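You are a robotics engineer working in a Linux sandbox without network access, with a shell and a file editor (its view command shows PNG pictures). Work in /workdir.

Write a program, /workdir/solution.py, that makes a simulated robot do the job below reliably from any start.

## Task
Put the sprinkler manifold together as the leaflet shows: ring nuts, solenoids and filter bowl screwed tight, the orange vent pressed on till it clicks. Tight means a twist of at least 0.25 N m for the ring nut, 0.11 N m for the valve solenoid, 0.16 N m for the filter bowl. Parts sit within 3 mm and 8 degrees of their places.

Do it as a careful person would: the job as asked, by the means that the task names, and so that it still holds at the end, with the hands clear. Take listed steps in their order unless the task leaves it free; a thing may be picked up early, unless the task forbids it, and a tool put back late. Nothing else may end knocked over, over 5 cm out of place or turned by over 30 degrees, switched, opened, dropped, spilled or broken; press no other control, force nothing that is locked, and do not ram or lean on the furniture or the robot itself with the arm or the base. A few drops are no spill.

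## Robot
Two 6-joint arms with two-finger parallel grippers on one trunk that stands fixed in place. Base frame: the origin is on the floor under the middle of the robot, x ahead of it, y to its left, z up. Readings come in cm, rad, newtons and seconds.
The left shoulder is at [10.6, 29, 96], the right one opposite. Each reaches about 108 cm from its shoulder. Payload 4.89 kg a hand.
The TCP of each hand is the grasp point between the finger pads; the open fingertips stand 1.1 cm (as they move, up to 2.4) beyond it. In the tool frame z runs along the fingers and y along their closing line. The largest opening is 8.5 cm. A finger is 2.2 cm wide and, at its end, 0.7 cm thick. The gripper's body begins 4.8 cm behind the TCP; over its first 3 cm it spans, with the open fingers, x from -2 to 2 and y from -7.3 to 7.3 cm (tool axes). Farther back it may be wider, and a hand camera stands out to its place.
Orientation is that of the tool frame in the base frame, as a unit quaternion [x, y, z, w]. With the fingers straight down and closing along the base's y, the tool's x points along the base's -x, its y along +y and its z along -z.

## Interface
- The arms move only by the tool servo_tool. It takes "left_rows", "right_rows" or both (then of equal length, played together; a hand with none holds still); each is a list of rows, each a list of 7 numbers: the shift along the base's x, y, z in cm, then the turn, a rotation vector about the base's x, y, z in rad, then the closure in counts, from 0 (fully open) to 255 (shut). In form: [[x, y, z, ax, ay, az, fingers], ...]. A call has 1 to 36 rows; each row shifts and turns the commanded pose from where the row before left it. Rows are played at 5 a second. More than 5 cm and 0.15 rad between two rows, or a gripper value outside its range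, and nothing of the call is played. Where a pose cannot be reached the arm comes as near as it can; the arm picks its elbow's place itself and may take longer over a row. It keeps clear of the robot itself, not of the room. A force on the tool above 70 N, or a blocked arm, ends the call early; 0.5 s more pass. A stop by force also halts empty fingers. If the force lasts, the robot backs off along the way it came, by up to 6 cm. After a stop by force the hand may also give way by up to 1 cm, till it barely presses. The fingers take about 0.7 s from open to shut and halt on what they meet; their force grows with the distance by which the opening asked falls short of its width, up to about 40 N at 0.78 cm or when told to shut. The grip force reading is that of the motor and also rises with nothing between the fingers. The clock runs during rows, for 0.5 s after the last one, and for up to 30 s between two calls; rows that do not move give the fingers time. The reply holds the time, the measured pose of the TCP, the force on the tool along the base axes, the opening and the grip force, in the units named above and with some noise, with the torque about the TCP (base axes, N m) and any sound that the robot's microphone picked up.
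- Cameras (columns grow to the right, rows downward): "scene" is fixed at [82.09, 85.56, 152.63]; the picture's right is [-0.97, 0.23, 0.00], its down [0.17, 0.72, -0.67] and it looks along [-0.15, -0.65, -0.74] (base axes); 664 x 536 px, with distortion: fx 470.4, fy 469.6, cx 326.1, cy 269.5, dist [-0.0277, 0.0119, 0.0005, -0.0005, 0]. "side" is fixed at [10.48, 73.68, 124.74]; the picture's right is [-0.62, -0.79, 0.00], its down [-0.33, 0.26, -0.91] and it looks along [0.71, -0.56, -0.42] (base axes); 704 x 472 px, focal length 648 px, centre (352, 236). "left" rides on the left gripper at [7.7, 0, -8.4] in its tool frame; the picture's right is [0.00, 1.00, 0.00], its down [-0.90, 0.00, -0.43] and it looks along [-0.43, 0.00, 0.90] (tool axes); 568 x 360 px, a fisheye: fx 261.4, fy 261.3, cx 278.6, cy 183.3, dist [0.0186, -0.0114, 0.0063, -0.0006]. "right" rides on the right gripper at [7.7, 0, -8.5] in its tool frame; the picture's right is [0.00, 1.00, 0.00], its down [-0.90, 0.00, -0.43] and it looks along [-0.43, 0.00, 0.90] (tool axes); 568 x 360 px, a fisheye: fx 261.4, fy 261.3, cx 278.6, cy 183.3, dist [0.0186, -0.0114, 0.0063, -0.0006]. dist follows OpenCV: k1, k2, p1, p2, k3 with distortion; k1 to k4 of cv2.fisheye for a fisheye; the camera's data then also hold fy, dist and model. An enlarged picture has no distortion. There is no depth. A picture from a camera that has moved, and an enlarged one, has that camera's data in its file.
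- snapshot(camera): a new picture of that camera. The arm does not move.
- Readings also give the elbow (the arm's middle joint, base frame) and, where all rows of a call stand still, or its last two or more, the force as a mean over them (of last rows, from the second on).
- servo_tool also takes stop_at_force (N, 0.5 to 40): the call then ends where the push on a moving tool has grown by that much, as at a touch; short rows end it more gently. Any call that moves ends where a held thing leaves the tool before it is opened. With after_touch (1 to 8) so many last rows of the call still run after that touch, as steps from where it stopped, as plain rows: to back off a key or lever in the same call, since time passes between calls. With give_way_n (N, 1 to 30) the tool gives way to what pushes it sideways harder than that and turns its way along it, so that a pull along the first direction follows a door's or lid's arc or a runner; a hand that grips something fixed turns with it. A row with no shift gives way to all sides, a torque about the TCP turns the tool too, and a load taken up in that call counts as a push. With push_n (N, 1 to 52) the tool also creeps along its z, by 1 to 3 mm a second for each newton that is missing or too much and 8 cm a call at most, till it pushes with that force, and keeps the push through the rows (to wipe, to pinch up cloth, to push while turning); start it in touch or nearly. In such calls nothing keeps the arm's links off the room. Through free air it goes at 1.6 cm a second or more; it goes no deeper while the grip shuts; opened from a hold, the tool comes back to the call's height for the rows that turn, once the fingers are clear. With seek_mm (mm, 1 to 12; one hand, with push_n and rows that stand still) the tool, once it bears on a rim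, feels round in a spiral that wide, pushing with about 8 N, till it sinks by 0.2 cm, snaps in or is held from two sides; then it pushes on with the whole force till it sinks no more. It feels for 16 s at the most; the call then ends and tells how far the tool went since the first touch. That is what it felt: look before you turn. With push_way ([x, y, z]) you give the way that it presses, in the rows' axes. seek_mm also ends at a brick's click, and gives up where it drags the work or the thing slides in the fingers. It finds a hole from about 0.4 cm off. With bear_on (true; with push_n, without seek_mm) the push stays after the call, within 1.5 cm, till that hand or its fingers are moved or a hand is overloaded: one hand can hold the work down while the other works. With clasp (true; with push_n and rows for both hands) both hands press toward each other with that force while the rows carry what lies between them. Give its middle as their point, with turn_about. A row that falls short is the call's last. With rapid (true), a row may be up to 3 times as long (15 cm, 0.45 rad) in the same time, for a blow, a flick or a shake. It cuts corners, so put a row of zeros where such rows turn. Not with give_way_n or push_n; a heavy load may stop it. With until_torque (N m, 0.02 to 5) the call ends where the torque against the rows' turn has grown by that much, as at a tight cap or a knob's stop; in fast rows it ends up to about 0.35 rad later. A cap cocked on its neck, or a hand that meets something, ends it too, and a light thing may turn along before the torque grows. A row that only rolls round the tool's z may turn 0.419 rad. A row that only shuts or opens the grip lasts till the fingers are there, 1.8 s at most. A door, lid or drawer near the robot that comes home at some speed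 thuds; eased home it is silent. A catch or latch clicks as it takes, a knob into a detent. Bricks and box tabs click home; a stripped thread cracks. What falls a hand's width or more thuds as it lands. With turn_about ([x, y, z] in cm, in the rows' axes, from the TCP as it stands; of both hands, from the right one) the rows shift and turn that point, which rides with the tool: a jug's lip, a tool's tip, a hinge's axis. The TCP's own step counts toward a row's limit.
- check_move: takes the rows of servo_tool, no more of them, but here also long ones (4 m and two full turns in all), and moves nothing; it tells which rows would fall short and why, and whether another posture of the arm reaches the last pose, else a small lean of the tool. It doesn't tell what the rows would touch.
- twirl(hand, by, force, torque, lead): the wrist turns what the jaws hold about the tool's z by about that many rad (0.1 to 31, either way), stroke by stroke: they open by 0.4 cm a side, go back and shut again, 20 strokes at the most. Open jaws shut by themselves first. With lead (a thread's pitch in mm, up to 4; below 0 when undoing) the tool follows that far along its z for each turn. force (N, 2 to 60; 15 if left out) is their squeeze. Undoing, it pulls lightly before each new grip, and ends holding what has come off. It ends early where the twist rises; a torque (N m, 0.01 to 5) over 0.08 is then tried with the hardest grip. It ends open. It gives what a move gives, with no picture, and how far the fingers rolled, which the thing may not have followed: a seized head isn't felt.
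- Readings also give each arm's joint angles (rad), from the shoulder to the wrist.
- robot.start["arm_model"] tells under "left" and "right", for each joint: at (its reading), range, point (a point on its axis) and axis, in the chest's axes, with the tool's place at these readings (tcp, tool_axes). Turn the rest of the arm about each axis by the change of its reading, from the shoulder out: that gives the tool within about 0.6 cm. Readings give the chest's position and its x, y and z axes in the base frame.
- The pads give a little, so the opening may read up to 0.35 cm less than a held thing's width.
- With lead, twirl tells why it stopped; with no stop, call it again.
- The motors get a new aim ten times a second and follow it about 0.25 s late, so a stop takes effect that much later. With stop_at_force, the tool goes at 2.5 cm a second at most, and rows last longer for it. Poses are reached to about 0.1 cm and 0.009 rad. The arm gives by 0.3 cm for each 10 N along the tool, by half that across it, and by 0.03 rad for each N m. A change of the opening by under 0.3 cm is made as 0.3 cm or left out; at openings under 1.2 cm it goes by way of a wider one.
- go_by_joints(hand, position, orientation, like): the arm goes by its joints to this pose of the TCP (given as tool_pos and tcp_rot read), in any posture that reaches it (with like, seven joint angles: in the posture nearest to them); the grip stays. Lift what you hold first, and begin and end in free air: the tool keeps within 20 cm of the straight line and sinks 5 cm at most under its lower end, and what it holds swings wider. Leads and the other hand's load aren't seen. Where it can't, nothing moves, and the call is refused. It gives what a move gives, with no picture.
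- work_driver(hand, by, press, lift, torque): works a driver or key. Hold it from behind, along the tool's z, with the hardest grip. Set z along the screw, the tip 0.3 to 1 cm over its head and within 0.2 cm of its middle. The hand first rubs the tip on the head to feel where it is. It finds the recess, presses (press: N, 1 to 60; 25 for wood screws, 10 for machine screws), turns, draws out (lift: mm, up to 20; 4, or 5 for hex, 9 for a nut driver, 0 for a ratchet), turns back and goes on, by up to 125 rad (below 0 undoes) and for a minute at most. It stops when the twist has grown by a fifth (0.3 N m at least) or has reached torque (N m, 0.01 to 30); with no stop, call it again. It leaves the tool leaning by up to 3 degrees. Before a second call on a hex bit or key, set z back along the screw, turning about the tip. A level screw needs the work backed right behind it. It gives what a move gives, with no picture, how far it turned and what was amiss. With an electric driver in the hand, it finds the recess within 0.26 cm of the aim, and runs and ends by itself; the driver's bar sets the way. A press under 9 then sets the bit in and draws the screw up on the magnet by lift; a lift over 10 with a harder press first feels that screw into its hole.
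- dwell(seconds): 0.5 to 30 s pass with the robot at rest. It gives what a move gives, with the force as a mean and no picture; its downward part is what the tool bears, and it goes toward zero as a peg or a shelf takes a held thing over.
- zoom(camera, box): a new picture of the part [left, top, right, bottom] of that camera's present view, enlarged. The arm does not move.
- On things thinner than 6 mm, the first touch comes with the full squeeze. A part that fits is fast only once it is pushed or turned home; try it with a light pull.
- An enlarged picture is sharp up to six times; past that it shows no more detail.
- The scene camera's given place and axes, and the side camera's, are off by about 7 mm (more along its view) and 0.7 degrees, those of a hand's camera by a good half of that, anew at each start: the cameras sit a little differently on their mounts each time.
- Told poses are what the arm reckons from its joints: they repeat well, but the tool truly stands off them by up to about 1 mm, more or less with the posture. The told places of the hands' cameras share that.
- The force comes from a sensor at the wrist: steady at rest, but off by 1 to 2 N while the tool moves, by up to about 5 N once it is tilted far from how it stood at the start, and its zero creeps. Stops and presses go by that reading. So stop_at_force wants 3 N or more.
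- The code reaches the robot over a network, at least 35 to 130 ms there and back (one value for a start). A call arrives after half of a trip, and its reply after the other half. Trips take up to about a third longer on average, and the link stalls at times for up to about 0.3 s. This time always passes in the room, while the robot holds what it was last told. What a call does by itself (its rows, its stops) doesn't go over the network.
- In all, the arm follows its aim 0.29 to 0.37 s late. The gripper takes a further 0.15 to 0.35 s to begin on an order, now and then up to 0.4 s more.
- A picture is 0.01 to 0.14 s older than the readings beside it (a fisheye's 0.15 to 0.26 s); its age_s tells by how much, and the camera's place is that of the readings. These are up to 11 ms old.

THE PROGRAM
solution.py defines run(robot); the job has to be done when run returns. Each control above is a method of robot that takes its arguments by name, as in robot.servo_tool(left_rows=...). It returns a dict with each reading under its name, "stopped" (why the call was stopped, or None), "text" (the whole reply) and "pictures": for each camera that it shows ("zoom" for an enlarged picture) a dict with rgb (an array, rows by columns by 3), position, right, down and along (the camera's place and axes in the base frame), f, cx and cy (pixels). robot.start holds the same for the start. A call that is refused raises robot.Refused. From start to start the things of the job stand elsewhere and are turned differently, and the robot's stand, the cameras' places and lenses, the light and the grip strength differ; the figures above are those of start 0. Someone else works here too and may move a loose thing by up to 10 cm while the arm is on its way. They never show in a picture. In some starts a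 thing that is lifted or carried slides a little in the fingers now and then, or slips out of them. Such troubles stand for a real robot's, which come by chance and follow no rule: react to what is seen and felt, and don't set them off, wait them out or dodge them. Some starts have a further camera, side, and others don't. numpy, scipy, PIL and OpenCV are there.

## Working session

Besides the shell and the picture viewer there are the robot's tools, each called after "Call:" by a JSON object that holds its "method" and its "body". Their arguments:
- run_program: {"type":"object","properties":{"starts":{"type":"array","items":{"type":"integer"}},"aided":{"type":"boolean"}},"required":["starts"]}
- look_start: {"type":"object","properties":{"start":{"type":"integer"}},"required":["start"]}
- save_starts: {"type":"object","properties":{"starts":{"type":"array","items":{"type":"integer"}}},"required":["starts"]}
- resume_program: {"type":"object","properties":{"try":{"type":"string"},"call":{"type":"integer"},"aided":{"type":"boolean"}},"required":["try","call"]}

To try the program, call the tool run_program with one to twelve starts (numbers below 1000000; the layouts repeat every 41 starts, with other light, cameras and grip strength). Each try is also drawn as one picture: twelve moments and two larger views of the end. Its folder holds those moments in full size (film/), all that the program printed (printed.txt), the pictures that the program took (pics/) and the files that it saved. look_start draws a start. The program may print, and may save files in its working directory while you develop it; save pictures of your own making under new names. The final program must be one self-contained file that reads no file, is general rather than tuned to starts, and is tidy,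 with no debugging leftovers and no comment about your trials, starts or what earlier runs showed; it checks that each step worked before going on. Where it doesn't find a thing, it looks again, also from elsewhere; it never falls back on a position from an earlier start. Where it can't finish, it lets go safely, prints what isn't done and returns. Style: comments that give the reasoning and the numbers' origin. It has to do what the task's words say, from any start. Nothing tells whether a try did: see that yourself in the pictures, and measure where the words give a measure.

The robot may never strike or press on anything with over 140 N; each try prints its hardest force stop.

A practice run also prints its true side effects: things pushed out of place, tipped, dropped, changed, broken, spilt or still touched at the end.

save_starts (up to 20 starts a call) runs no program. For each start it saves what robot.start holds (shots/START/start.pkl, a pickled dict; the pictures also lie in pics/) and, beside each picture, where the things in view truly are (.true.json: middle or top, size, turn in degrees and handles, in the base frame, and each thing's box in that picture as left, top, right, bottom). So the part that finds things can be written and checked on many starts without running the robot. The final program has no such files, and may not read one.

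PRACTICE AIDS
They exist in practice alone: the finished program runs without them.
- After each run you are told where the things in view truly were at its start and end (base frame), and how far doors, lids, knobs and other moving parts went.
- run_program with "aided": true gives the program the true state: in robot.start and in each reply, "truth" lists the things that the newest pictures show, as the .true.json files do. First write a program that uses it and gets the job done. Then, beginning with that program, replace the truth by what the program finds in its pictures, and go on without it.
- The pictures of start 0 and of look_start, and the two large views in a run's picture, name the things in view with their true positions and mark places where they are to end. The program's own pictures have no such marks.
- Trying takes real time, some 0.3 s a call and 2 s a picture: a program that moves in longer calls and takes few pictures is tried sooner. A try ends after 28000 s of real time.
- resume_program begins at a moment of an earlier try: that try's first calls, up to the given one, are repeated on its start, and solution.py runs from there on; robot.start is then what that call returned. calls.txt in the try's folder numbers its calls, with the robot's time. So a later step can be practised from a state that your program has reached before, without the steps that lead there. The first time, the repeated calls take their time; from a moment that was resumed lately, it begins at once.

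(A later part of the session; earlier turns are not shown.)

```bash
cd /workdir; ls; ls src dev runs | head -100; wc -l src/*; cat dev/build.sh
```

```text
__pycache__
dev
mont.py
pics
runs
shots
show_truth.py
solution.py
src
src_bak_1020
start0
tmp
dev:
build.sh
calib.py
data.py
ds.py
ed.py
ev.py
fitman.py
fitman2.py
fitman3.py
fitparts.py
geo.py
h_log.py
h_rec.py
handfit.py
lib.py
mock.py
resume.py
t_board.py
t_cal2.py
t_col.py
t_d.py
t_dims.py
t_empty.py
t_fing.py
t_grasp.py
t_held.py
t_kin.py
t_man.py
t_man2.py
t_mock.py
t_parts.py
t_plan.py
t_profile.py
t_show.py
t_slide.py
t_survey.py
t_wcol.py
t_wide.py
t_x.py
truths.py
v1.py
v_load.py
x1.py
x2.py
x3.py
x4.py
x4lib.py
x5.py
x6.py
xlib.py

runs:
002_start0
004_start0
005_start0
005_start1
005_start2
006_start0
006_start11
006_start12
006_start18
006_start2
006_start20
006_start22
006_start24
006_start26
006_start4
006_start7
006_start8
007_start0
007_start4
008_start0
009_start0
010_start0
011_start0
012_start0
013_start0
013_start11
013_start18
013_start24
013_start26
013_start4
013_start7
013_start8
014_start0
014_start1
014_start11
014_start15
014_start18
014_start22
014_start24
014_start26
014_start3
014_start4
014_start7
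014_start8
015_start0
015_start1
015_start4
  328 src/a_shapes.py
  355 src/b_vision.py
  286 src/c_bench.py
  319 src/d_arm.py
  129 src/e_grasp.py
  445 src/f_job.py
 1862 total
#!/bin/bash
cd /workdir; cat src/[a-z]_*.py "$@" > solution.py; python3 -m py_compile solution.py
```

```bash
cd /workdir; cat src/a_shapes.py
```

```text
"""Puts the sprinkler manifold together as its leaflet shows.

Every part is a solid of revolution, so its pose is a middle and an axis. The hand cameras
find it by laying its known shape over their pictures. The left hand, which reaches all seats
with its fingers straight down, does the fitting; a part that lies on its side or out of that
hand's reach is first stood up where it can be taken from above. Each step is checked, and
whatever has moved, slid or fallen is looked for again.

Units are cm, rad, N and N m. Shapes and colours were measured in the cameras' pictures.
"""
import contextlib
import functools
import itertools
from dataclasses import dataclass

import cv2
import numpy as np
from scipy.spatial.transform import Rotation

UP = np.array([0.0, 0.0, 1.0])


class Setback(Exception):
    """A step did not work; the part is looked for and tried again."""


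# ---------------------------------------------------------------- geometry

def unit(v):
    v = np.asarray(v, float)
    return v / np.maximum(np.linalg.norm(v, axis=-1, keepdims=True), 1e-12)


def dot(a, b):
    return (a * b).sum(-1)


def turn(vector):
    """The rotation matrix of a rotation vector, or of each in a list."""
    return Rotation.from_rotvec(vector).as_matrix()


def turn_between(old, new):
    """The rotation vector, in base axes, from one orientation to another."""
    return Rotation.from_matrix(new @ np.swapaxes(old, -1, -2)).as_rotvec()


def spin(angle):
    """A turn about the vertical."""
    return turn(np.outer(angle, UP)).reshape(np.shape(angle) + (3, 3))


def frame(axis, toward=(1.0, 0.013, 0.007)):
    """Axes (as columns) with z along `axis` and x as near to `toward` as can be."""
    z = unit(axis)
    y = unit(np.cross(z, toward))
    return np.stack([np.cross(y, z), y, z], -1)


def angle_between(a, b):
    return np.arccos(np.clip(dot(unit(a), unit(b)), -1, 1))


def carried(points, at, axes):
    """Points of a body in the base frame, for one pose of it or for many."""
    return points @ np.swapaxes(axes, -1, -2) + at[..., None, :]


def circle(count):
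    """Evenly spread level directions."""
    return spin(np.arange(count) * 2 * np.pi / count)[:, :, 0]


class Lathe:
    """A solid of revolution; its outline of (radius, height) runs up the outside."""

    CELL, BORDER = 0.025, 0.6

    def __init__(self, outline, at=(0, 0, 0), axis=UP):
        self.outline = np.array(outline, float)
        self.at, self.axes = np.array(at, float), frame(axis)
        self.corner = np.array([0, self.outline[:, 1].min() - self.BORDER])
        corners = np.round((self.outline - self.corner) / self.CELL).astype(np.int32)
        solid = np.zeros(corners.max(0)[::-1] + int(self.BORDER / self.CELL), np.uint8)
        cv2.fillPoly(solid, [corners], 1)
        self.table = self.CELL * (cv2.distanceTransform(1 - solid, cv2.DIST_L2, 5)
                                  - cv2.distanceTransform(solid, cv2.DIST_L2, 5))

    def distance(self, points):
        """Signed distance from the surface (below 0 inside); it levels off at BORDER."""
        local = (points - self.at) @ self.axes
        column = np.hypot(local[..., 0], local[..., 1]) / self.CELL + 0.5
        row = (local[..., 2] - self.corner[1]) / self.CELL + 0.5
        rows, columns = self.table.shape
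        return self.table[row.clip(0, rows - 1).astype(int), column.clip(0, columns - 1).astype(int)]

    def edges(self, eye, step):
        """Points and tangents on the rims, and on the flanks' silhouettes as seen from `eye`."""
        eye = (eye - self.at) @ self.axes
        points, tangents = [], []
        for (r, z), (r2, z2) in zip(self.outline, np.roll(self.outline, -1, 0)):
            if r > 0:
                out = circle(max(12, int(2 * np.pi * r / step)))
                points.append(r * out + z * UP)
                tangents.append(np.cross(UP, out))
            if z2 - z > step and min(r, r2) > 0:
                slope = (r2 - r) / (z2 - z)
                grazing = (r + slope * (eye[2] - z)) / max(np.hypot(*eye[:2]), 1e-6)
                if abs(grazing) < 1:
                    rise = np.arange(step / 2, z2 - z, step)[:, None]
                    for sign in (-1, 1):
                        out = spin(np.arctan2(eye[1], eye[0]) + sign * np.arccos(grazing))[:, 0]
                        points.append((r + slope * rise) * out + (z + rise) * UP)
                        tangents.append(np.tile(unit(slope * out + UP), (len(rise), 1)))
        return np.vstack(points) @ self.axes.T + self.at, np.vstack(tangents) @ self.axes.T

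    def skin(self):
        """Points all over the surface, close enough to leave no hole in the height map."""
        ends = zip(self.outline, np.roll(self.outline, -1, 0))
        rings = np.vstack([np.linspace(a, b, int(np.linalg.norm(b - a) / 0.13) + 2) for a, b in ends])
        points = np.vstack([r * circle(int(48 * r) + 1) + z * UP for r, z in rings])
        return points @ self.axes.T + self.at


class Wire:
    """Straight edges, given by their ends, which hide nothing."""

    def __init__(self, lines):
        self.lines = np.array(lines, float)

    def distance(self, points):
        return np.ones(points.shape[:-1])

    def edges(self, eye, step):
        runs = [np.linspace(a, b, int(np.linalg.norm(b - a) / step) + 2) for a, b in self.lines]
        return np.vstack(runs), np.vstack([np.tile(unit(run[-1] - run[0]), (len(run), 1)) for run in runs])


def rod(radius, low, high):
    return [(0, low), (radius, low), (radius, high), (0, high)]


# ---------------------------------------------------------------- the things of the job

@dataclass(eq=False)
class Kind:
    """One kind of part. Its own heights count from its underside, seat heights from the bench."""

    name: str
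    outline: list      # (radius, height)
    paint: list        # (from this height on, colour)
    holds: list        # (height, width) of places where fingers get a grip; the first is the best
    seats: list        # (x, y) on the manifold
    rim: float         # its underside may first touch something at this height,
    ledge: float       # and can catch on nothing lower than this,
    rest: float        # comes to rest here when it is put on,
    home: float        # and ends here
    pitch: float = 0   # of its thread, in mm
    tight: float = 0   # the twist that the task asks for
    either_way_up: bool = False

    def __post_init__(self):
        self.radius, self.height = np.max(self.outline, 0)
        self.size = np.hypot(self.radius, self.height / 2)   # of a ball round it
        self.solid = Lathe(np.array(self.outline) - [0, self.height / 2])

    def hoops(self):
        """Points round its rims, on which alone it can rest."""
        return np.vstack([r * circle(12) + z * UP for r, z in self.solid.outline if r > 0])

    def area(self):
        """Of its outline, as a mean over the ways to look at it."""
        return self.dots[2][:, :160].sum(1).mean()

    def dots(self):
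        """What it looks like from each tenth degree off its axis: points, colour and area.

        160 points lie on the surface in sight. 60 more form a halo just outside of it, where
        its colours must not show; they bear the number after the last colour.
        """
        random = np.random.default_rng(0)
        size = self.size + 0.4
        points, colours, areas = [], [], []
        for angle in np.radians(np.arange(0, 181, 10)):
            sight = turn([0, angle, 0])
            starts = random.uniform(-size, size, (2500, 2)) @ sight[:, :2].T
            rays = starts[:, None] + np.arange(-size, size, 0.06)[:, None] * sight[:, 2]
            distance = self.solid.distance(rays)
            miss = distance.min(1)
            met = rays[np.arange(len(rays)), np.maximum(distance, 0).argmin(1)]
            on, halo = met[miss <= 0], met[(miss > 0.06) & (miss < 0.36)]
            share = (2 * size) ** 2 / len(rays)
            areas.append(np.r_[[share * len(on) / 160] * 160, [share * len(halo) / 60] * 60])
            on, halo = np.resize(on, (160, 3)), np.resize(halo, (60, 3))
            band = np.searchsorted([z for z, _ in self.paint[1:]], on[:, 2] + self.height / 2)
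            points.append(np.r_[on, halo])
            colours.append(np.r_[band, [len(self.paint)] * 60])
        return np.array(points, np.float32), np.array(colours), np.array(areas)


@dataclass(eq=False)
class Part:
    kind: Kind
    middle: np.ndarray
    axis: np.ndarray   # from its underside to its top

    @property
    def skin(self):
        return self.kind.solid.skin @ frame(self.axis).T + self.middle

    @property
    def solid(self):
        return Lathe(self.kind.solid.outline, self.middle, self.axis)

    def carried(self, at, axes):
        """From the frame of a body with this pose to the base frame."""
        return Part(self.kind, at + axes @ self.middle, axes @ self.axis)

    def seen_from(self, at, axes):
        return Part(self.kind, (self.middle - at) @ axes, self.axis @ axes)


VALVES, PORTS = [(0, -2.4), (9, -2.4)], [(0, 4.2), (9, 4.2)]
FILTER_HEAD, VENT_POST = [(-9, -2.4)], [(-9, 4.2)]

DIAPHRAGM = Kind(
    "diaphragm", [(0, 0), (1.85, 0), (1.85, 0.3), (0.5, 0.3), (0.5, 1.85), (0.35, 2), (0, 2)],
    [(0, "maroon"), (0.36, "white")], [(1.5, 1.0), (0.15, 3.7)], VALVES, 6.2, 5.9, 5.1, 5.1)
SPRING = Kind(
    "spring", [(0.6, 0), (0.8, 0), (0.8, 2.2), (0.6, 2.2)],
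    [(0, "steel")], [(1.6, 1.6), (1.1, 1.6)], VALVES, 7.1, 6.7, 5.45, 5.45, either_way_up=True)
BONNET = Kind(
    "bonnet", [(0, 0), (1.9, 0), (1.9, 0.7), (2.35, 0.7), (2.35, 1), (1.5, 1), (1.5, 2.6),
               (1.3, 2.8), (0, 2.8)],
    [(0, "green")], [(2.2, 3.0), (0.85, 4.7)], VALVES, 7.7, 6.2, 5.5, 5.5)
NUT = Kind(
    "ring nut", [(2.45, 0), (2.87, 0), (2.87, 1.5), (2.78, 1.8), (1.62, 1.8), (1.62, 1.5), (2.45, 1.5)],
    [(0, "grey")], [(1.2, 5.8)], VALVES, 8.3, 6.5, 5.8, 5.2, pitch=3, tight=0.25)
SOLENOID = Kind(
    "solenoid", [(0, 0), (0.55, 0), (0.7, 0.15), (0.7, 1), (1.28, 1), (1.28, 3), (1.28, 3.5),
                 (1.28, 4.2), (1.08, 4.4), (0.27, 4.4), (0.27, 4.8), (0, 4.8)],
    [(0, "black"), (3, "yellow"), (3.5, "black"), (4.45, "brass")], [(3.3, 2.6), (2.4, 2.6)],
    PORTS, 6.0, 5.85, 5.4, 5.0, pitch=2, tight=0.11)
SCREEN = Kind(
    "filter screen", [(0, 0), (0.98, 0), (1.1, 0.12), (1.1, 0.8), (1, 0.8), (1, 5), (1.1, 5), (1.1, 5.68),
                      (0.98, 5.8), (0, 5.8)],
    [(0, "red"), (0.82, "mesh"), (4.98, "red")], [(4.6, 2.2), (2.9, 2.2), (1.7, 2.2)],
    FILTER_HEAD, 6.2, 6.0, 5.0, 5.0, either_way_up=True)
BOWL = Kind(
    "filter bowl", [(1.83, 0), (2.12, 0), (2.12, 1.6), (1.86, 1.6), (1.86, 6.3), (1.45, 6.7), (0, 6.7),
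                    (0, 5.5), (1.45, 1.5)],
    [(0, "blue")], [(4.9, 3.75), (3.5, 3.75)], FILTER_HEAD, 10.8, 6.2, 5.65, 5.05, pitch=3, tight=0.16)
VENT = Kind(
    "air vent", [(0.8, 0), (1.27, 0), (1.27, 2.1), (1.46, 2.1), (1.46, 2.8), (1.05, 3.2), (0, 3.2),
                 (0, 2.1), (0.8, 2.1)],
    [(0, "orange")], [(2.3, 2.9)], VENT_POST, 7.0, 6.7, 5.1, 5.0)
LEAFLET_ORDER = [DIAPHRAGM, SPRING, BONNET, NUT, SOLENOID, SCREEN, BOWL, VENT]

# The bare manifold, about the middle of its base's underside, with x along the main pipe.
BASE_SIZE = np.array([27.0, 15.0, 2.0])
MANIFOLD_BODY = (
    [Lathe([(0, 2), (2.4, 2), (2.4, 6.2), (2, 6.2), (2, 5.1), (0, 5.1)], (x, y, 0)) for x, y in VALVES]
    + [Lathe([(0, 2), (1.2, 2), (1.2, 6), (0.75, 6), (0.75, 5), (0, 5)], (x, y, 0)) for x, y in PORTS]
    + [Lathe([(0, 2), (2, 2), (2, 5), (1.7, 5), (1.7, 6.2), (1.15, 6.2), (1.15, 5), (0, 5)], (x, y, 0))
       for x, y in FILTER_HEAD]
    + [Lathe([(0, 2), (1.2, 2), (1.2, 5), (0.75, 5), (0.75, 6.85), (0.6, 7), (0, 7)], (x, y, 0))
       for x, y in VENT_POST]
    + [Lathe(rod(1.1, -7.1, y), (x, 0, 3.4), (0, 1, 0)) for x, y in VALVES]
    + [Lathe(rod(0.8, -2.4, y), (x, 0, 3.4), (0, 1, 0)) for x, y in PORTS + VENT_POST]
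    + [Lathe([(0, -13.3), (1.6, -13.3), (1.6, -11.7), (1.3, -11.7), (1.3, 12), (1.6, 12), (1.6, 13.4),
              (0, 13.4)], (0, -2.4, 3.4), (1, 1e-9, 0))])
# Where the main pipe can be gripped: (x, y, z) and width.
PIPE_HOLDS = [((x, -2.4, 3.4), 3.2) for x in (-12.7, 12.7)] + [((x, -2.4, 3.4), 2.8) for x in (-4.5, 4.5)]
# Spots on it, seen from above, whose colours tell where it stands and which way round.
MANIFOLD_MARKS = {
    "black": np.vstack([np.r_[seat, 6] + radius * circle(count) for seats, radius, count in (
        (VALVES, 1.9, 10), (FILTER_HEAD, 1.4, 8), (PORTS, 0.8, 6)) for seat in seats]
        + [[(x, y, 4.2) for x, _ in VALVES for y in (-6.5, -5.5)],
           [(x, y, 4.2) for x, _ in PORTS + VENT_POST for y in (1, 2)]]),
    "brass": np.array([(-12.5, y, 4.7) for y in (-3.2, -2.4, -1.6)] + [(-9, 4.2, 6.7)]),
    "white": np.array([(x, y, 4.6) for x in (-6, -3.2, 3.2, 5.9, 12.7) for y in (-2.9, -1.9)]),
    "wood": np.array([(x, y, 2) for x in (-12.5, -4.5, 4.5, 12.5) for y in (1.5, 4, 6.5)]),
}

BOARD_SIZE = (24.0, 22.0)
LEAFLET_SIZE, LEAFLET_LEAN = (43.0, 30.3), np.radians(30)

# The gripper (a Robotiq 2F-85). Its fingertips swing forward as they shut.
WIDEST = 8.52


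def fingertip(gap):
    """How far the fingertips stand beyond the TCP."""
    return np.interp(gap, [0, 1.8, 2.85, 3.85, 5.25, 6.85, WIDEST], [2.38, 2.39, 2.36, 2.26, 2.03, 1.65, 1.08])


def finger_boxes(gap):
    """Pad, its carrier, the joint behind it and the links, as (x, y, z) ranges in the tool frame."""
    y, z = gap / 2, fingertip(gap)
    boxes = [(1.1, 0.75, z - 3.75, z), (0.8, 1.35, z - 3.75, z - 1.1), (1.4, 2.4, z - 4.6, z - 3.4),
             (2.0, 3.2, z - 6.2, z - 4.4), (2.0, 5 - 0.45 * y, -9.5, z - 6.2)]
    return [((-half, half), (side * y, side * (y + thick)), (back, front))
            for half, thick, back, front in boxes for side in (-1, 1)]


# The edges of the wide open pads that the hand's own camera sees best.
PAD_EDGES = Wire([np.array(line) * [1, side, 1] for side in (-1, 1) for line in (
    [(1.1, 4.41, 0.81), (1.1, 4.86, 0.81)], [(1.1, 4.96, 0.7), (1.1, 4.96, -2.4)],
    [(1.1, 4.45, 0.7), (1.1, 4.45, -2.4)], [(1.1, 4.56, -2.62), (1.1, 4.91, -2.62)],
    [(0.6, 4.27, 1.1), (-0.6, 4.27, 1.1)], [(-1.1, 4.29, 0.5), (-1.1, 4.29, -2.2)])])

# The palm, the camera on its strut and the plug opposite.
BODY_BOXES = [((-3, 3), (-4.3, 4.3), (-8, -6.3)), ((-3.8, 3.8), (-3.8, 3.8), (-19, -8)),
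              ((3.8, 9.8), (-1.7, 1.7), (-12, -7.6)), ((-6, -3.8), (-2, 2), (-13, -8.5))]


@functools.cache
def hand_points(gap):
    """Points in the hand's boxes: close ones in the fingers' ends, which go between things, and the rest."""
    def grid(boxes, step):
        return np.float32([point for box in boxes for point in itertools.product(
            *[np.linspace(a, b, int(abs(b - a) / step + 1.99)) for a, b in box])])

    return grid(finger_boxes(gap)[:4], 0.75), grid(finger_boxes(gap)[4:] + BODY_BOXES, 2.0)
```

```bash
cd /workdir; cat src/b_vision.py
```

```text
# ---------------------------------------------------------------- seeing

# Colours as log(red/green), log(blue/green) and log(brightness), each less that of the bench's
# wood in the same camera, which takes out its cast and gain: the mean, then the spread.
COLOURS = [
    ("wood", (0.0, 0.0, -0.1), (0.04, 0.07, 0.4)),
    ("board", (0.12, -0.03, -0.45), (0.04, 0.07, 0.35)),
    ("maroon", (0.52, 0.22, -0.55), (0.1, 0.07, 0.4)),
    ("red", (0.9, 0.16, -0.6), (0.19, 0.13, 0.45)),
    ("orange", (0.47, -0.48, -0.6), (0.11, 0.2, 0.55)),
    ("orange", (0.2, -0.1, 0.07), (0.05, 0.12, 0.15)),   # washed out where the light falls on it
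    ("yellow", (0.0, -0.9, -0.3), (0.09, 0.3, 0.4)),
    ("brass", (0.08, -0.55, -0.6), (0.1, 0.25, 0.55)),
    ("green", (-0.77, -0.13, -0.6), (0.17, 0.11, 0.45)),
    ("blue", (-0.62, 0.77, -0.6), (0.17, 0.1, 0.55)),
    ("grey", (-0.18, 0.33, -0.15), (0.055, 0.07, 0.4)),
    ("black", (-0.13, 0.3, -1.05), (0.07, 0.08, 0.35)),
    ("white", (-0.12, 0.27, 0.2), (0.07, 0.07, 0.3)),
    ("steel", (-0.12, 0.28, -0.15), (0.08, 0.09, 0.4)),
    ("mesh", (-0.12, 0.28, -0.2), (0.07, 0.08, 0.35)),
    ("mesh", (0.01, 0.11, -0.62), (0.045, 0.04, 0.2)),   # where it mirrors the bench
]


def tones(rgb):
    """The three numbers by which colours are told apart; the 8 calms the grain of dark pixels."""
    log = np.log(cv2.GaussianBlur(rgb.astype(np.float32), (0, 0), 0.7) + 8)
    return np.dstack([log[..., 0] - log[..., 1], log[..., 2] - log[..., 1], log.mean(-1)])


class Camera:
    """What is learnt about a hand's camera: how it truly sits, and how it shows the bench's wood."""

    def __init__(self, picture, tool_at, tool_axes):
        self.focal, self.centre = picture["f"], np.array([picture["cx"], picture["cy"]])
        self.size = np.array(picture["rgb"].shape[1::-1])
        # Its told place, in the tool frame.
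        self.at = (picture["position"] - tool_at) @ tool_axes
        self.axes = tool_axes.T @ frame(picture["along"], picture["right"])
        self.error = np.zeros(6)   # shift and turn from its told place, in its own axes
        self.tool_error = np.zeros(3)   # the fingers' shift from their told place, in the tool frame
        self.wood = None

    def align_to_pads(self, views):
        """Finds the error from where the open pads show. It may be over 0.5 cm, hence many beginnings."""
        best = 0
        for shift in sorted(itertools.product(np.arange(-3, 4) * 0.3, repeat=3), key=np.linalg.norm)[:200]:
            error, quality = fit_edges([PAD_EDGES], lambda x, view: (view.tool_at, view.tool_axes, x), np.zeros(6),
                                       [0.4] * 3 + [0.007] * 3, views, (0.3, 0.2, 0.12, 0.08, 0.06), 0.1,
                                       first=np.r_[shift, 0, 0, 0])
            if quality > best:
                best, self.error = quality, error
            if best > 0.9:
                break

    def error_with(self, tool_error, twist):
        """The error for another turn of the camera, with the fingertips still showing where they do."""
        tips = (fingertip(0) * UP - self.at) @ self.axes
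        seen = turn(-self.error[3:]) @ (tips - self.error[:3])
        return np.r_[tips + tool_error @ self.axes - turn(twist) @ seen, twist]


class View:
    """An enlarged picture, which is a pinhole view."""

    def __init__(self, picture, camera):
        self.rgb, self.camera = picture["rgb"], camera
        self.size = np.array(self.rgb.shape[1::-1])
        self.focal = picture["f"]
        self.centre = np.array([picture["cx"], picture["cy"]]) - 0.5
        self.told_at = np.array(picture["position"], float)
        self.told_axes = frame(picture["along"], picture["right"])
        self.tool_axes = self.told_axes @ camera.axes.T
        self.tool_at = self.told_at + self.tool_axes @ (camera.tool_error - camera.at)
        self.tones = tones(self.rgb)
        self.matches = {}
        self.clear = np.pad(self.rgb[3:-3, 3:-3].max(-1) > 3, 3)   # the pixels that count

    def place(self, error=None):
        error = self.camera.error if error is None else error
        return self.told_at + self.told_axes @ error[:3], self.told_axes @ turn(error[3:])

    def project(self, points, error=None):
        at, axes = self.place(error)
        local = (points - at) @ axes
        return local[..., :2] / np.maximum(local[..., 2:], 0.3) * self.focal + self.centre

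    def on_level(self, pixels, height):
        at, axes = self.place()
        rays = np.c_[(pixels - self.centre) / self.focal, np.ones(len(pixels))] @ axes.T
        return at + rays * (height - at[2]) / rays[:, 2:]

    def pick(self, pixels):
        """Row and column of these pixels; those outside the picture go to its border."""
        pixels = (pixels + 0.5).clip(0, self.size - 1).astype(np.int32)
        return pixels[..., 1], pixels[..., 0]

    def hide(self, corners):
        """Leaves out of account what lies within the outline of these points."""
        at, axes = self.place()
        pixels = self.project(corners[(corners - at) @ axes[:, 2] > 0.3]).clip(-2e4, 2e4).astype(np.int32)
        if len(pixels):
            cv2.fillConvexPoly(self.clear.view(np.uint8), cv2.convexHull(pixels), 0)
            self.matches = {}

    def hide_hand(self, gap):
        for box in finger_boxes(gap) + BODY_BOXES[:1]:
            corners = np.array(list(itertools.product(*box)))
            corners += 0.08 * np.sign(corners - corners.mean(0))
            self.hide(carried(corners, self.tool_at, self.tool_axes))
        return self

    def likelihoods(self):
        """The log of each colour's likelihood, per pixel."""
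        channels, result = cv2.split(self.tones - self.camera.wood), {}
        for name, means, spreads in COLOURS:
            value = -0.5 * sum(((channel - mean) / spread) ** 2 for channel, mean, spread in zip(channels, means, spreads))
            result[name] = np.maximum(value - float(np.log(spreads).sum()), result.get(name, -99))
        return result

    def match(self, colour):
        """Per pixel, from 1 (surely this colour) to -1 (surely not); 0 where hidden.

        A colour has to beat the two woods and a flat chance of anything else. The parts' other
        colours, many of them near alike, count against it only where they fit far better.
        """
        if colour not in self.matches:
            rival = np.float32(-1)
            for name, value in self.likelihoods.items():
                if name != colour:
                    rival = np.maximum(rival, value - (0 if name in ("wood", "board") else 3.5))
            self.matches[colour] = ((self.likelihoods[colour] - rival) / 2.5).clip(-1, 1) * self.clear
        return self.matches[colour]

    def layers(self, kind):
        """The matches of a kind's colours, and last the penalty for those colours in its halo."""
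        own = [self.match(colour) for _, colour in kind.paint]
        return np.array(own + [-np.maximum(np.max(own, 0), 0)])

    def light(self):
        return cv2.GaussianBlur((self.rgb.astype(np.float32) / 255) ** 1.3, (0, 0), 0.8)

    def grain(self):
        """The edge at each pixel as a complex number: twice its normal's angle, and a strength up to 1."""
        slopes = cv2.Sobel(self.light, -1, 1, 0) + 1j * cv2.Sobel(self.light, -1, 0, 1)
        squares = (slopes ** 2).sum(-1) / (self.light.mean(-1) + 0.01) ** 1.5
        return squares / np.maximum(np.abs(squares), 0.4 ** 2)

    def nearest_edges(self, pixels, normals, span):
        """For each pixel the offset along its normal to a near, strong edge, and its strength."""
        steps = np.arange(-span - 1, span + 1.1, 0.5)
        along = normals[:, None, None, ::-1] * [-1, 1] * np.array([-3, -1.5, 0, 1.5, 3])[:, None]
        grid = pixels[:, None, None] + normals[:, None, None] * steps[:, None, None] + along
        grid = grid.astype(np.float32).reshape(len(pixels), -1, 2)
        profile = cv2.remap(self.light, grid, None, cv2.INTER_LINEAR, borderMode=cv2.BORDER_REPLICATE)
        profile = profile.reshape(len(pixels), -1, 5, 3).mean(2)
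        # Contrast relative to the light there, so that edges on black parts count as well.
        slope = np.linalg.norm(profile[:, 2:] - profile[:, :-2], axis=-1)
        slope *= 2.5 / (profile.mean((1, 2))[:, None] + 0.01) ** 0.75
        before, here, after, steps = slope[:, :-2], slope[:, 1:-1], slope[:, 2:], steps[2:-2]
        peaks = here * (here >= after) * (here > before)
        best = np.arange(len(pixels)), (np.sqrt(peaks) * np.exp(-(steps / span) ** 2)).argmax(1)
        bend = np.minimum(before - 2 * here + after, -1e-6)[best]
        return steps[best[1]] + (0.25 * (before - after)[best] / bend).clip(-0.5, 0.5), peaks[best]


def colour_scores(kind, middles, axes, views, layers):
    """For many poses at once: the area (cm2) that the pictures confirm, and the area in sight."""
    points, colours, areas = kind.dots
    confirmed, in_sight = 0, 0
    for view, layer in zip(views, layers):
        sight = unit(middles - view.place()[0])
        index = np.round(np.degrees(angle_between(axes, sight)) / 10).astype(int)
        spots = middles[:, None] + points[index] @ frame(axes, sight).transpose(0, 2, 1)
        rows, columns = view.pick(view.project(spots))
        confirmed += dot(layer[colours[index], rows, columns], areas[index])
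        in_sight += dot(view.clear[rows, columns] * (colours[index] < len(kind.paint)), areas[index])
    return confirmed, in_sight


def colour_quality(part, views):
    """The share of the part's colours that is where it should be, from -1 to 1."""
    layers = [view.layers(part.kind) for view in views]
    confirmed, in_sight = colour_scores(part.kind, part.middle[None], part.axis[None], views, layers)
    return confirmed[0] / max(in_sight[0], 1.0)


def search_colours(kind, views, middle, axes, reach, lean, penalty, random):
    """The few poses that explain the pictures' colours best, by a random search that narrows.

    One search begins from each of `axes`; those that are weak or repeat a better one are given
    up along the way. `reach` and `lean` are the first steps' size, and `penalty` rates poses by
    what else is known.
    """
    layers = [view.layers(kind) for view in views]
    middles = np.tile(middle, (len(axes), 1))
    for stage in range(16):
        count, tries = len(axes), max(30, 400 // len(axes))
        steps = random.normal(size=(2, count, tries, 3)) * random.uniform(0.2, 1, (2, count, tries, 1))
        steps[:, :, 0] = 0
        middles = (middles[:, None] + steps[0] * max(reach * 0.78 ** stage, 0.04)).reshape(-1, 3)
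        axes = unit(axes[:, None] + steps[1] * max(lean * 0.82 ** stage, 0.03)).reshape(-1, 3)
        scores = colour_scores(kind, middles, axes, views, layers)[0] / (kind.area * len(views))
        scores -= penalty(kind, middles, axes)
        best = scores.reshape(count, tries).argmax(1) + tries * np.arange(count)
        best = best[np.argsort(-scores[best])]
        if stage >= 4:
            repeats = np.tril(angle_between(axes[best, None], axes[best]) < 0.25, -1).any(1)
            best = best[~repeats][:max(4, count * 3 // 4)]
        middles, axes = middles[best], axes[best]
        if stage == 4:   # outlines are much the same end for end
            middles, axes = np.r_[middles, middles[:3]], np.r_[axes, -axes[:3]]
    return [Part(kind, middle, axis) for middle, axis in zip(middles, axes)]


SIGHT_STEPS = np.r_[0.06, 0.1, 0.15, np.arange(0.22, 1.2, 0.12), np.arange(1.3, 9, 0.3)]


def edges_in_sight(solids, origin, axes, view, error, step, covers):
    """Points on a body's edges that a picture shows, their pixels, normals there, and pixels per cm.

    `covers` are other solids, in the base frame, that may hide some of them.
    """
    eye = (view.place(error)[0] - origin) @ axes
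    points, tangents = map(np.vstack, zip(*[solid.edges(eye, step) for solid in solids]))
    pixels = view.project(carried(points, origin, axes), error)
    seen = view.clear[view.pick(pixels)]
    for solid, in_base in [(solid, False) for solid in solids] + [(solid, True) for solid in covers]:
        rays = points[seen, None] + unit(eye - points[seen])[:, None] * SIGHT_STEPS[:, None]
        seen[seen] = solid.distance(rays @ axes.T + origin if in_base else rays).min(1) > -0.045
    along = unit(view.project(carried(points + 0.01 * tangents, origin, axes), error) - pixels)
    return points[seen], pixels[seen], along[seen, ::-1] * [1, -1], view.focal / np.linalg.norm(eye - points.mean(0))


def edge_support(solids, origins, axes, views, step, covers=()):
    """For many poses near the first one, how well the pictures' edges run along the body's."""
    support = np.zeros(len(origins))
    for view in views:
        points, _, normals, scale = edges_in_sight(solids, origins[0], axes[0], view, None, step, covers)
        grain = np.dstack([view.grain.real, view.grain.imag]) * view.clear[..., None]
        grain = cv2.GaussianBlur(grain, (0, 0), 0.08 * scale) @ [1, 1j]
        for some in np.array_split(np.arange(len(origins)), len(origins) // 500 + 1):
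            pixels = view.pick(view.project(carried(points, origins[some], axes[some])))
            support[some] += (grain[pixels] @ (normals @ [1, -1j]) ** 2).real
    return support


def fit_edges(solids, pose, start, spread, views, spans, step, covers=(), first=None):
    """Moves a body till its edges lie on those in the pictures.

    `pose(x, view)` gives the body's origin and axes and the camera's error for the numbers x,
    which are expected within `spread` of `start`; the fit begins there, or at `first`. Edges are
    sought within each of `spans` (cm) in turn.
    Returns x and the share of the edges in sight that were met, within 0.4 mm or 0.7 pixels.
    """
    x, firmness, found = np.array(start if first is None else first, float), 1 / np.square(spread), []

    def misses(x):
        parts = []
        for view, points, targets, normals in found:
            origin, axes, error = pose(x, view)
            parts.append(dot(view.project(points @ axes.T + origin, error) - targets, normals))
        return np.concatenate(parts)

    for span in spans:
        found, trust, slack = [], [], []
        for view in views:
            origin, axes, error = pose(x, view)
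            points, pixels, normals, scale = edges_in_sight(solids, origin, axes, view, error, step, covers)
            if len(points) < 8:
                continue
            offsets, strengths = view.nearest_edges(pixels, normals, max(2.5, span * scale))
            found.append((view, points, pixels + normals * offsets[:, None], normals / scale))
            trust.append(np.minimum(1, strengths / 0.12) * (strengths > 0.04))
            slack += [max(0.04, 0.7 / scale)] * len(pixels)
        if not found:
            return x, 0.0
        trust = np.concatenate(trust)
        for narrowing in (2, 4, 6):
            miss = misses(x)
            slopes = np.array([(misses(x + nudge) - miss) / 1e-4 for nudge in 1e-4 * np.eye(len(x))]).T
            # Neighbouring points err together, so each counts as good to 1 mm only.
            weights = trust / (1 + (miss * narrowing / span) ** 2) ** 2 / 0.1 ** 2
            x = x - np.linalg.solve(slopes.T @ (slopes * weights[:, None]) + np.diag(firmness),
                                    slopes.T @ (weights * miss) + firmness * (x - start))
    return x, float(np.mean(trust * (np.abs(misses(x)) < slack)))


def fit_part(part, views, spread=(0.3, 0.3, 0.3, 0.15, 0.15), toward=(1.0, 0.013, 0.007), covers=()):
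    """Refines a pose by edges; `spread` is the doubt in shift and lean along the part's own axes."""
    axes = frame(part.axis, toward)

    def pose(x, view):
        return part.middle + axes @ x[:3], axes @ turn([x[3], x[4], 0]), view.camera.error

    x, quality = fit_edges([part.kind.solid], pose, np.zeros(5), spread, views,
                           (0.25, 0.18, 0.12, 0.08), 0.15, covers)
    middle, axes, _ = pose(x, views[0])
    return Part(part.kind, middle, axes[:, 2]), quality


# Directions to begin a search from when nothing is known of a part's axis.
ALL_WAYS = unit(np.vstack([[UP, -UP], circle(10), circle(5) + 1.1 * UP, circle(5) - 1.1 * UP]))


def best_pose(guesses, views, penalty, covers=()):
    """Refines guesses at a part's pose by edges; returns the best, and its edges' and colours' match.

    Colours hardly tell a part's ends apart, nor a small lean, and edges lock on to whatever is
    near. So the best guess is tried again the other way up, upright and leaning to four sides.
    """
    def tried(guess):
        lean = 0.002 if guess.axis is UP else 0.15
        part, edges = fit_part(guess, views, (0.3, 0.3, 0.3, lean, lean), covers=covers)
        colours = colour_quality(part, views)
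        doubt = penalty(part.kind, part.middle[None], part.axis[None])[0]
        return edges + colours - doubt, part, edges, colours

    results = [tried(guess) for guess in guesses]
    part = max(results, key=lambda result: result[0])[1]
    axes = [-part.axis, *unit(part.axis + 0.17 * circle(4) @ frame(part.axis).T)] + [UP] * bool(abs(part.axis[2]) > 0.8)
    results += [tried(Part(part.kind, part.middle, axis)) for axis in axes]
    return max(results, key=lambda result: result[0])[1:]


def fit_held(part, view, squash):
    """Measures a part that the pads hold; it is given and returned in the tool frame.

    They keep it in the plane between them, and leave `squash` of its width if it is of rubber.
    One picture tells little of depth, so a slide is sought only along the fingers and as a lean,
    and is believed only where it fits clearly better.
    """
    def pose(x, view):
        axes = np.diag([1, squash, 1]) @ turn(x[..., 3:] * [0, 1, 0]) @ frame(part.axis)
        return view.tool_at + (part.middle + x[..., :3]) @ view.tool_axes.T, view.tool_axes @ axes, view.camera.error

    def doubt(x):
        return 5 * x[..., 0] ** 2 + 0.08 * np.abs(x[..., 2]) + np.abs(x[..., 3]) * 4 / part.kind.size ** 3

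    slides = np.array([(0, 0, 0, 0), *itertools.product((0, -0.1, 0.1), [0], np.arange(-10, 20) * 0.08,
                                                        np.arange(-10, 11) * 0.06)])
    support = edge_support([part.kind.solid], *pose(slides, view)[:2], [view], 0.1)
    scores = support / support.max() - doubt(slides)
    results = []
    for start in slides[[0, scores.argmax(), np.where(slides[:, 3], -1, scores).argmax()]]:
        x, edges = fit_edges([part.kind.solid], pose, start, (0.08, 0.08, 0.06, 0.025), [view],
                             (0.25, 0.18, 0.12, 0.08), 0.1)
        moved = Part(part.kind, part.middle + x[:3], turn([0, x[3], 0]) @ part.axis)
        results.append((moved, edges - doubt(x) - 0.07 * start.any()))
    return max(results, key=lambda result: result[1])
```

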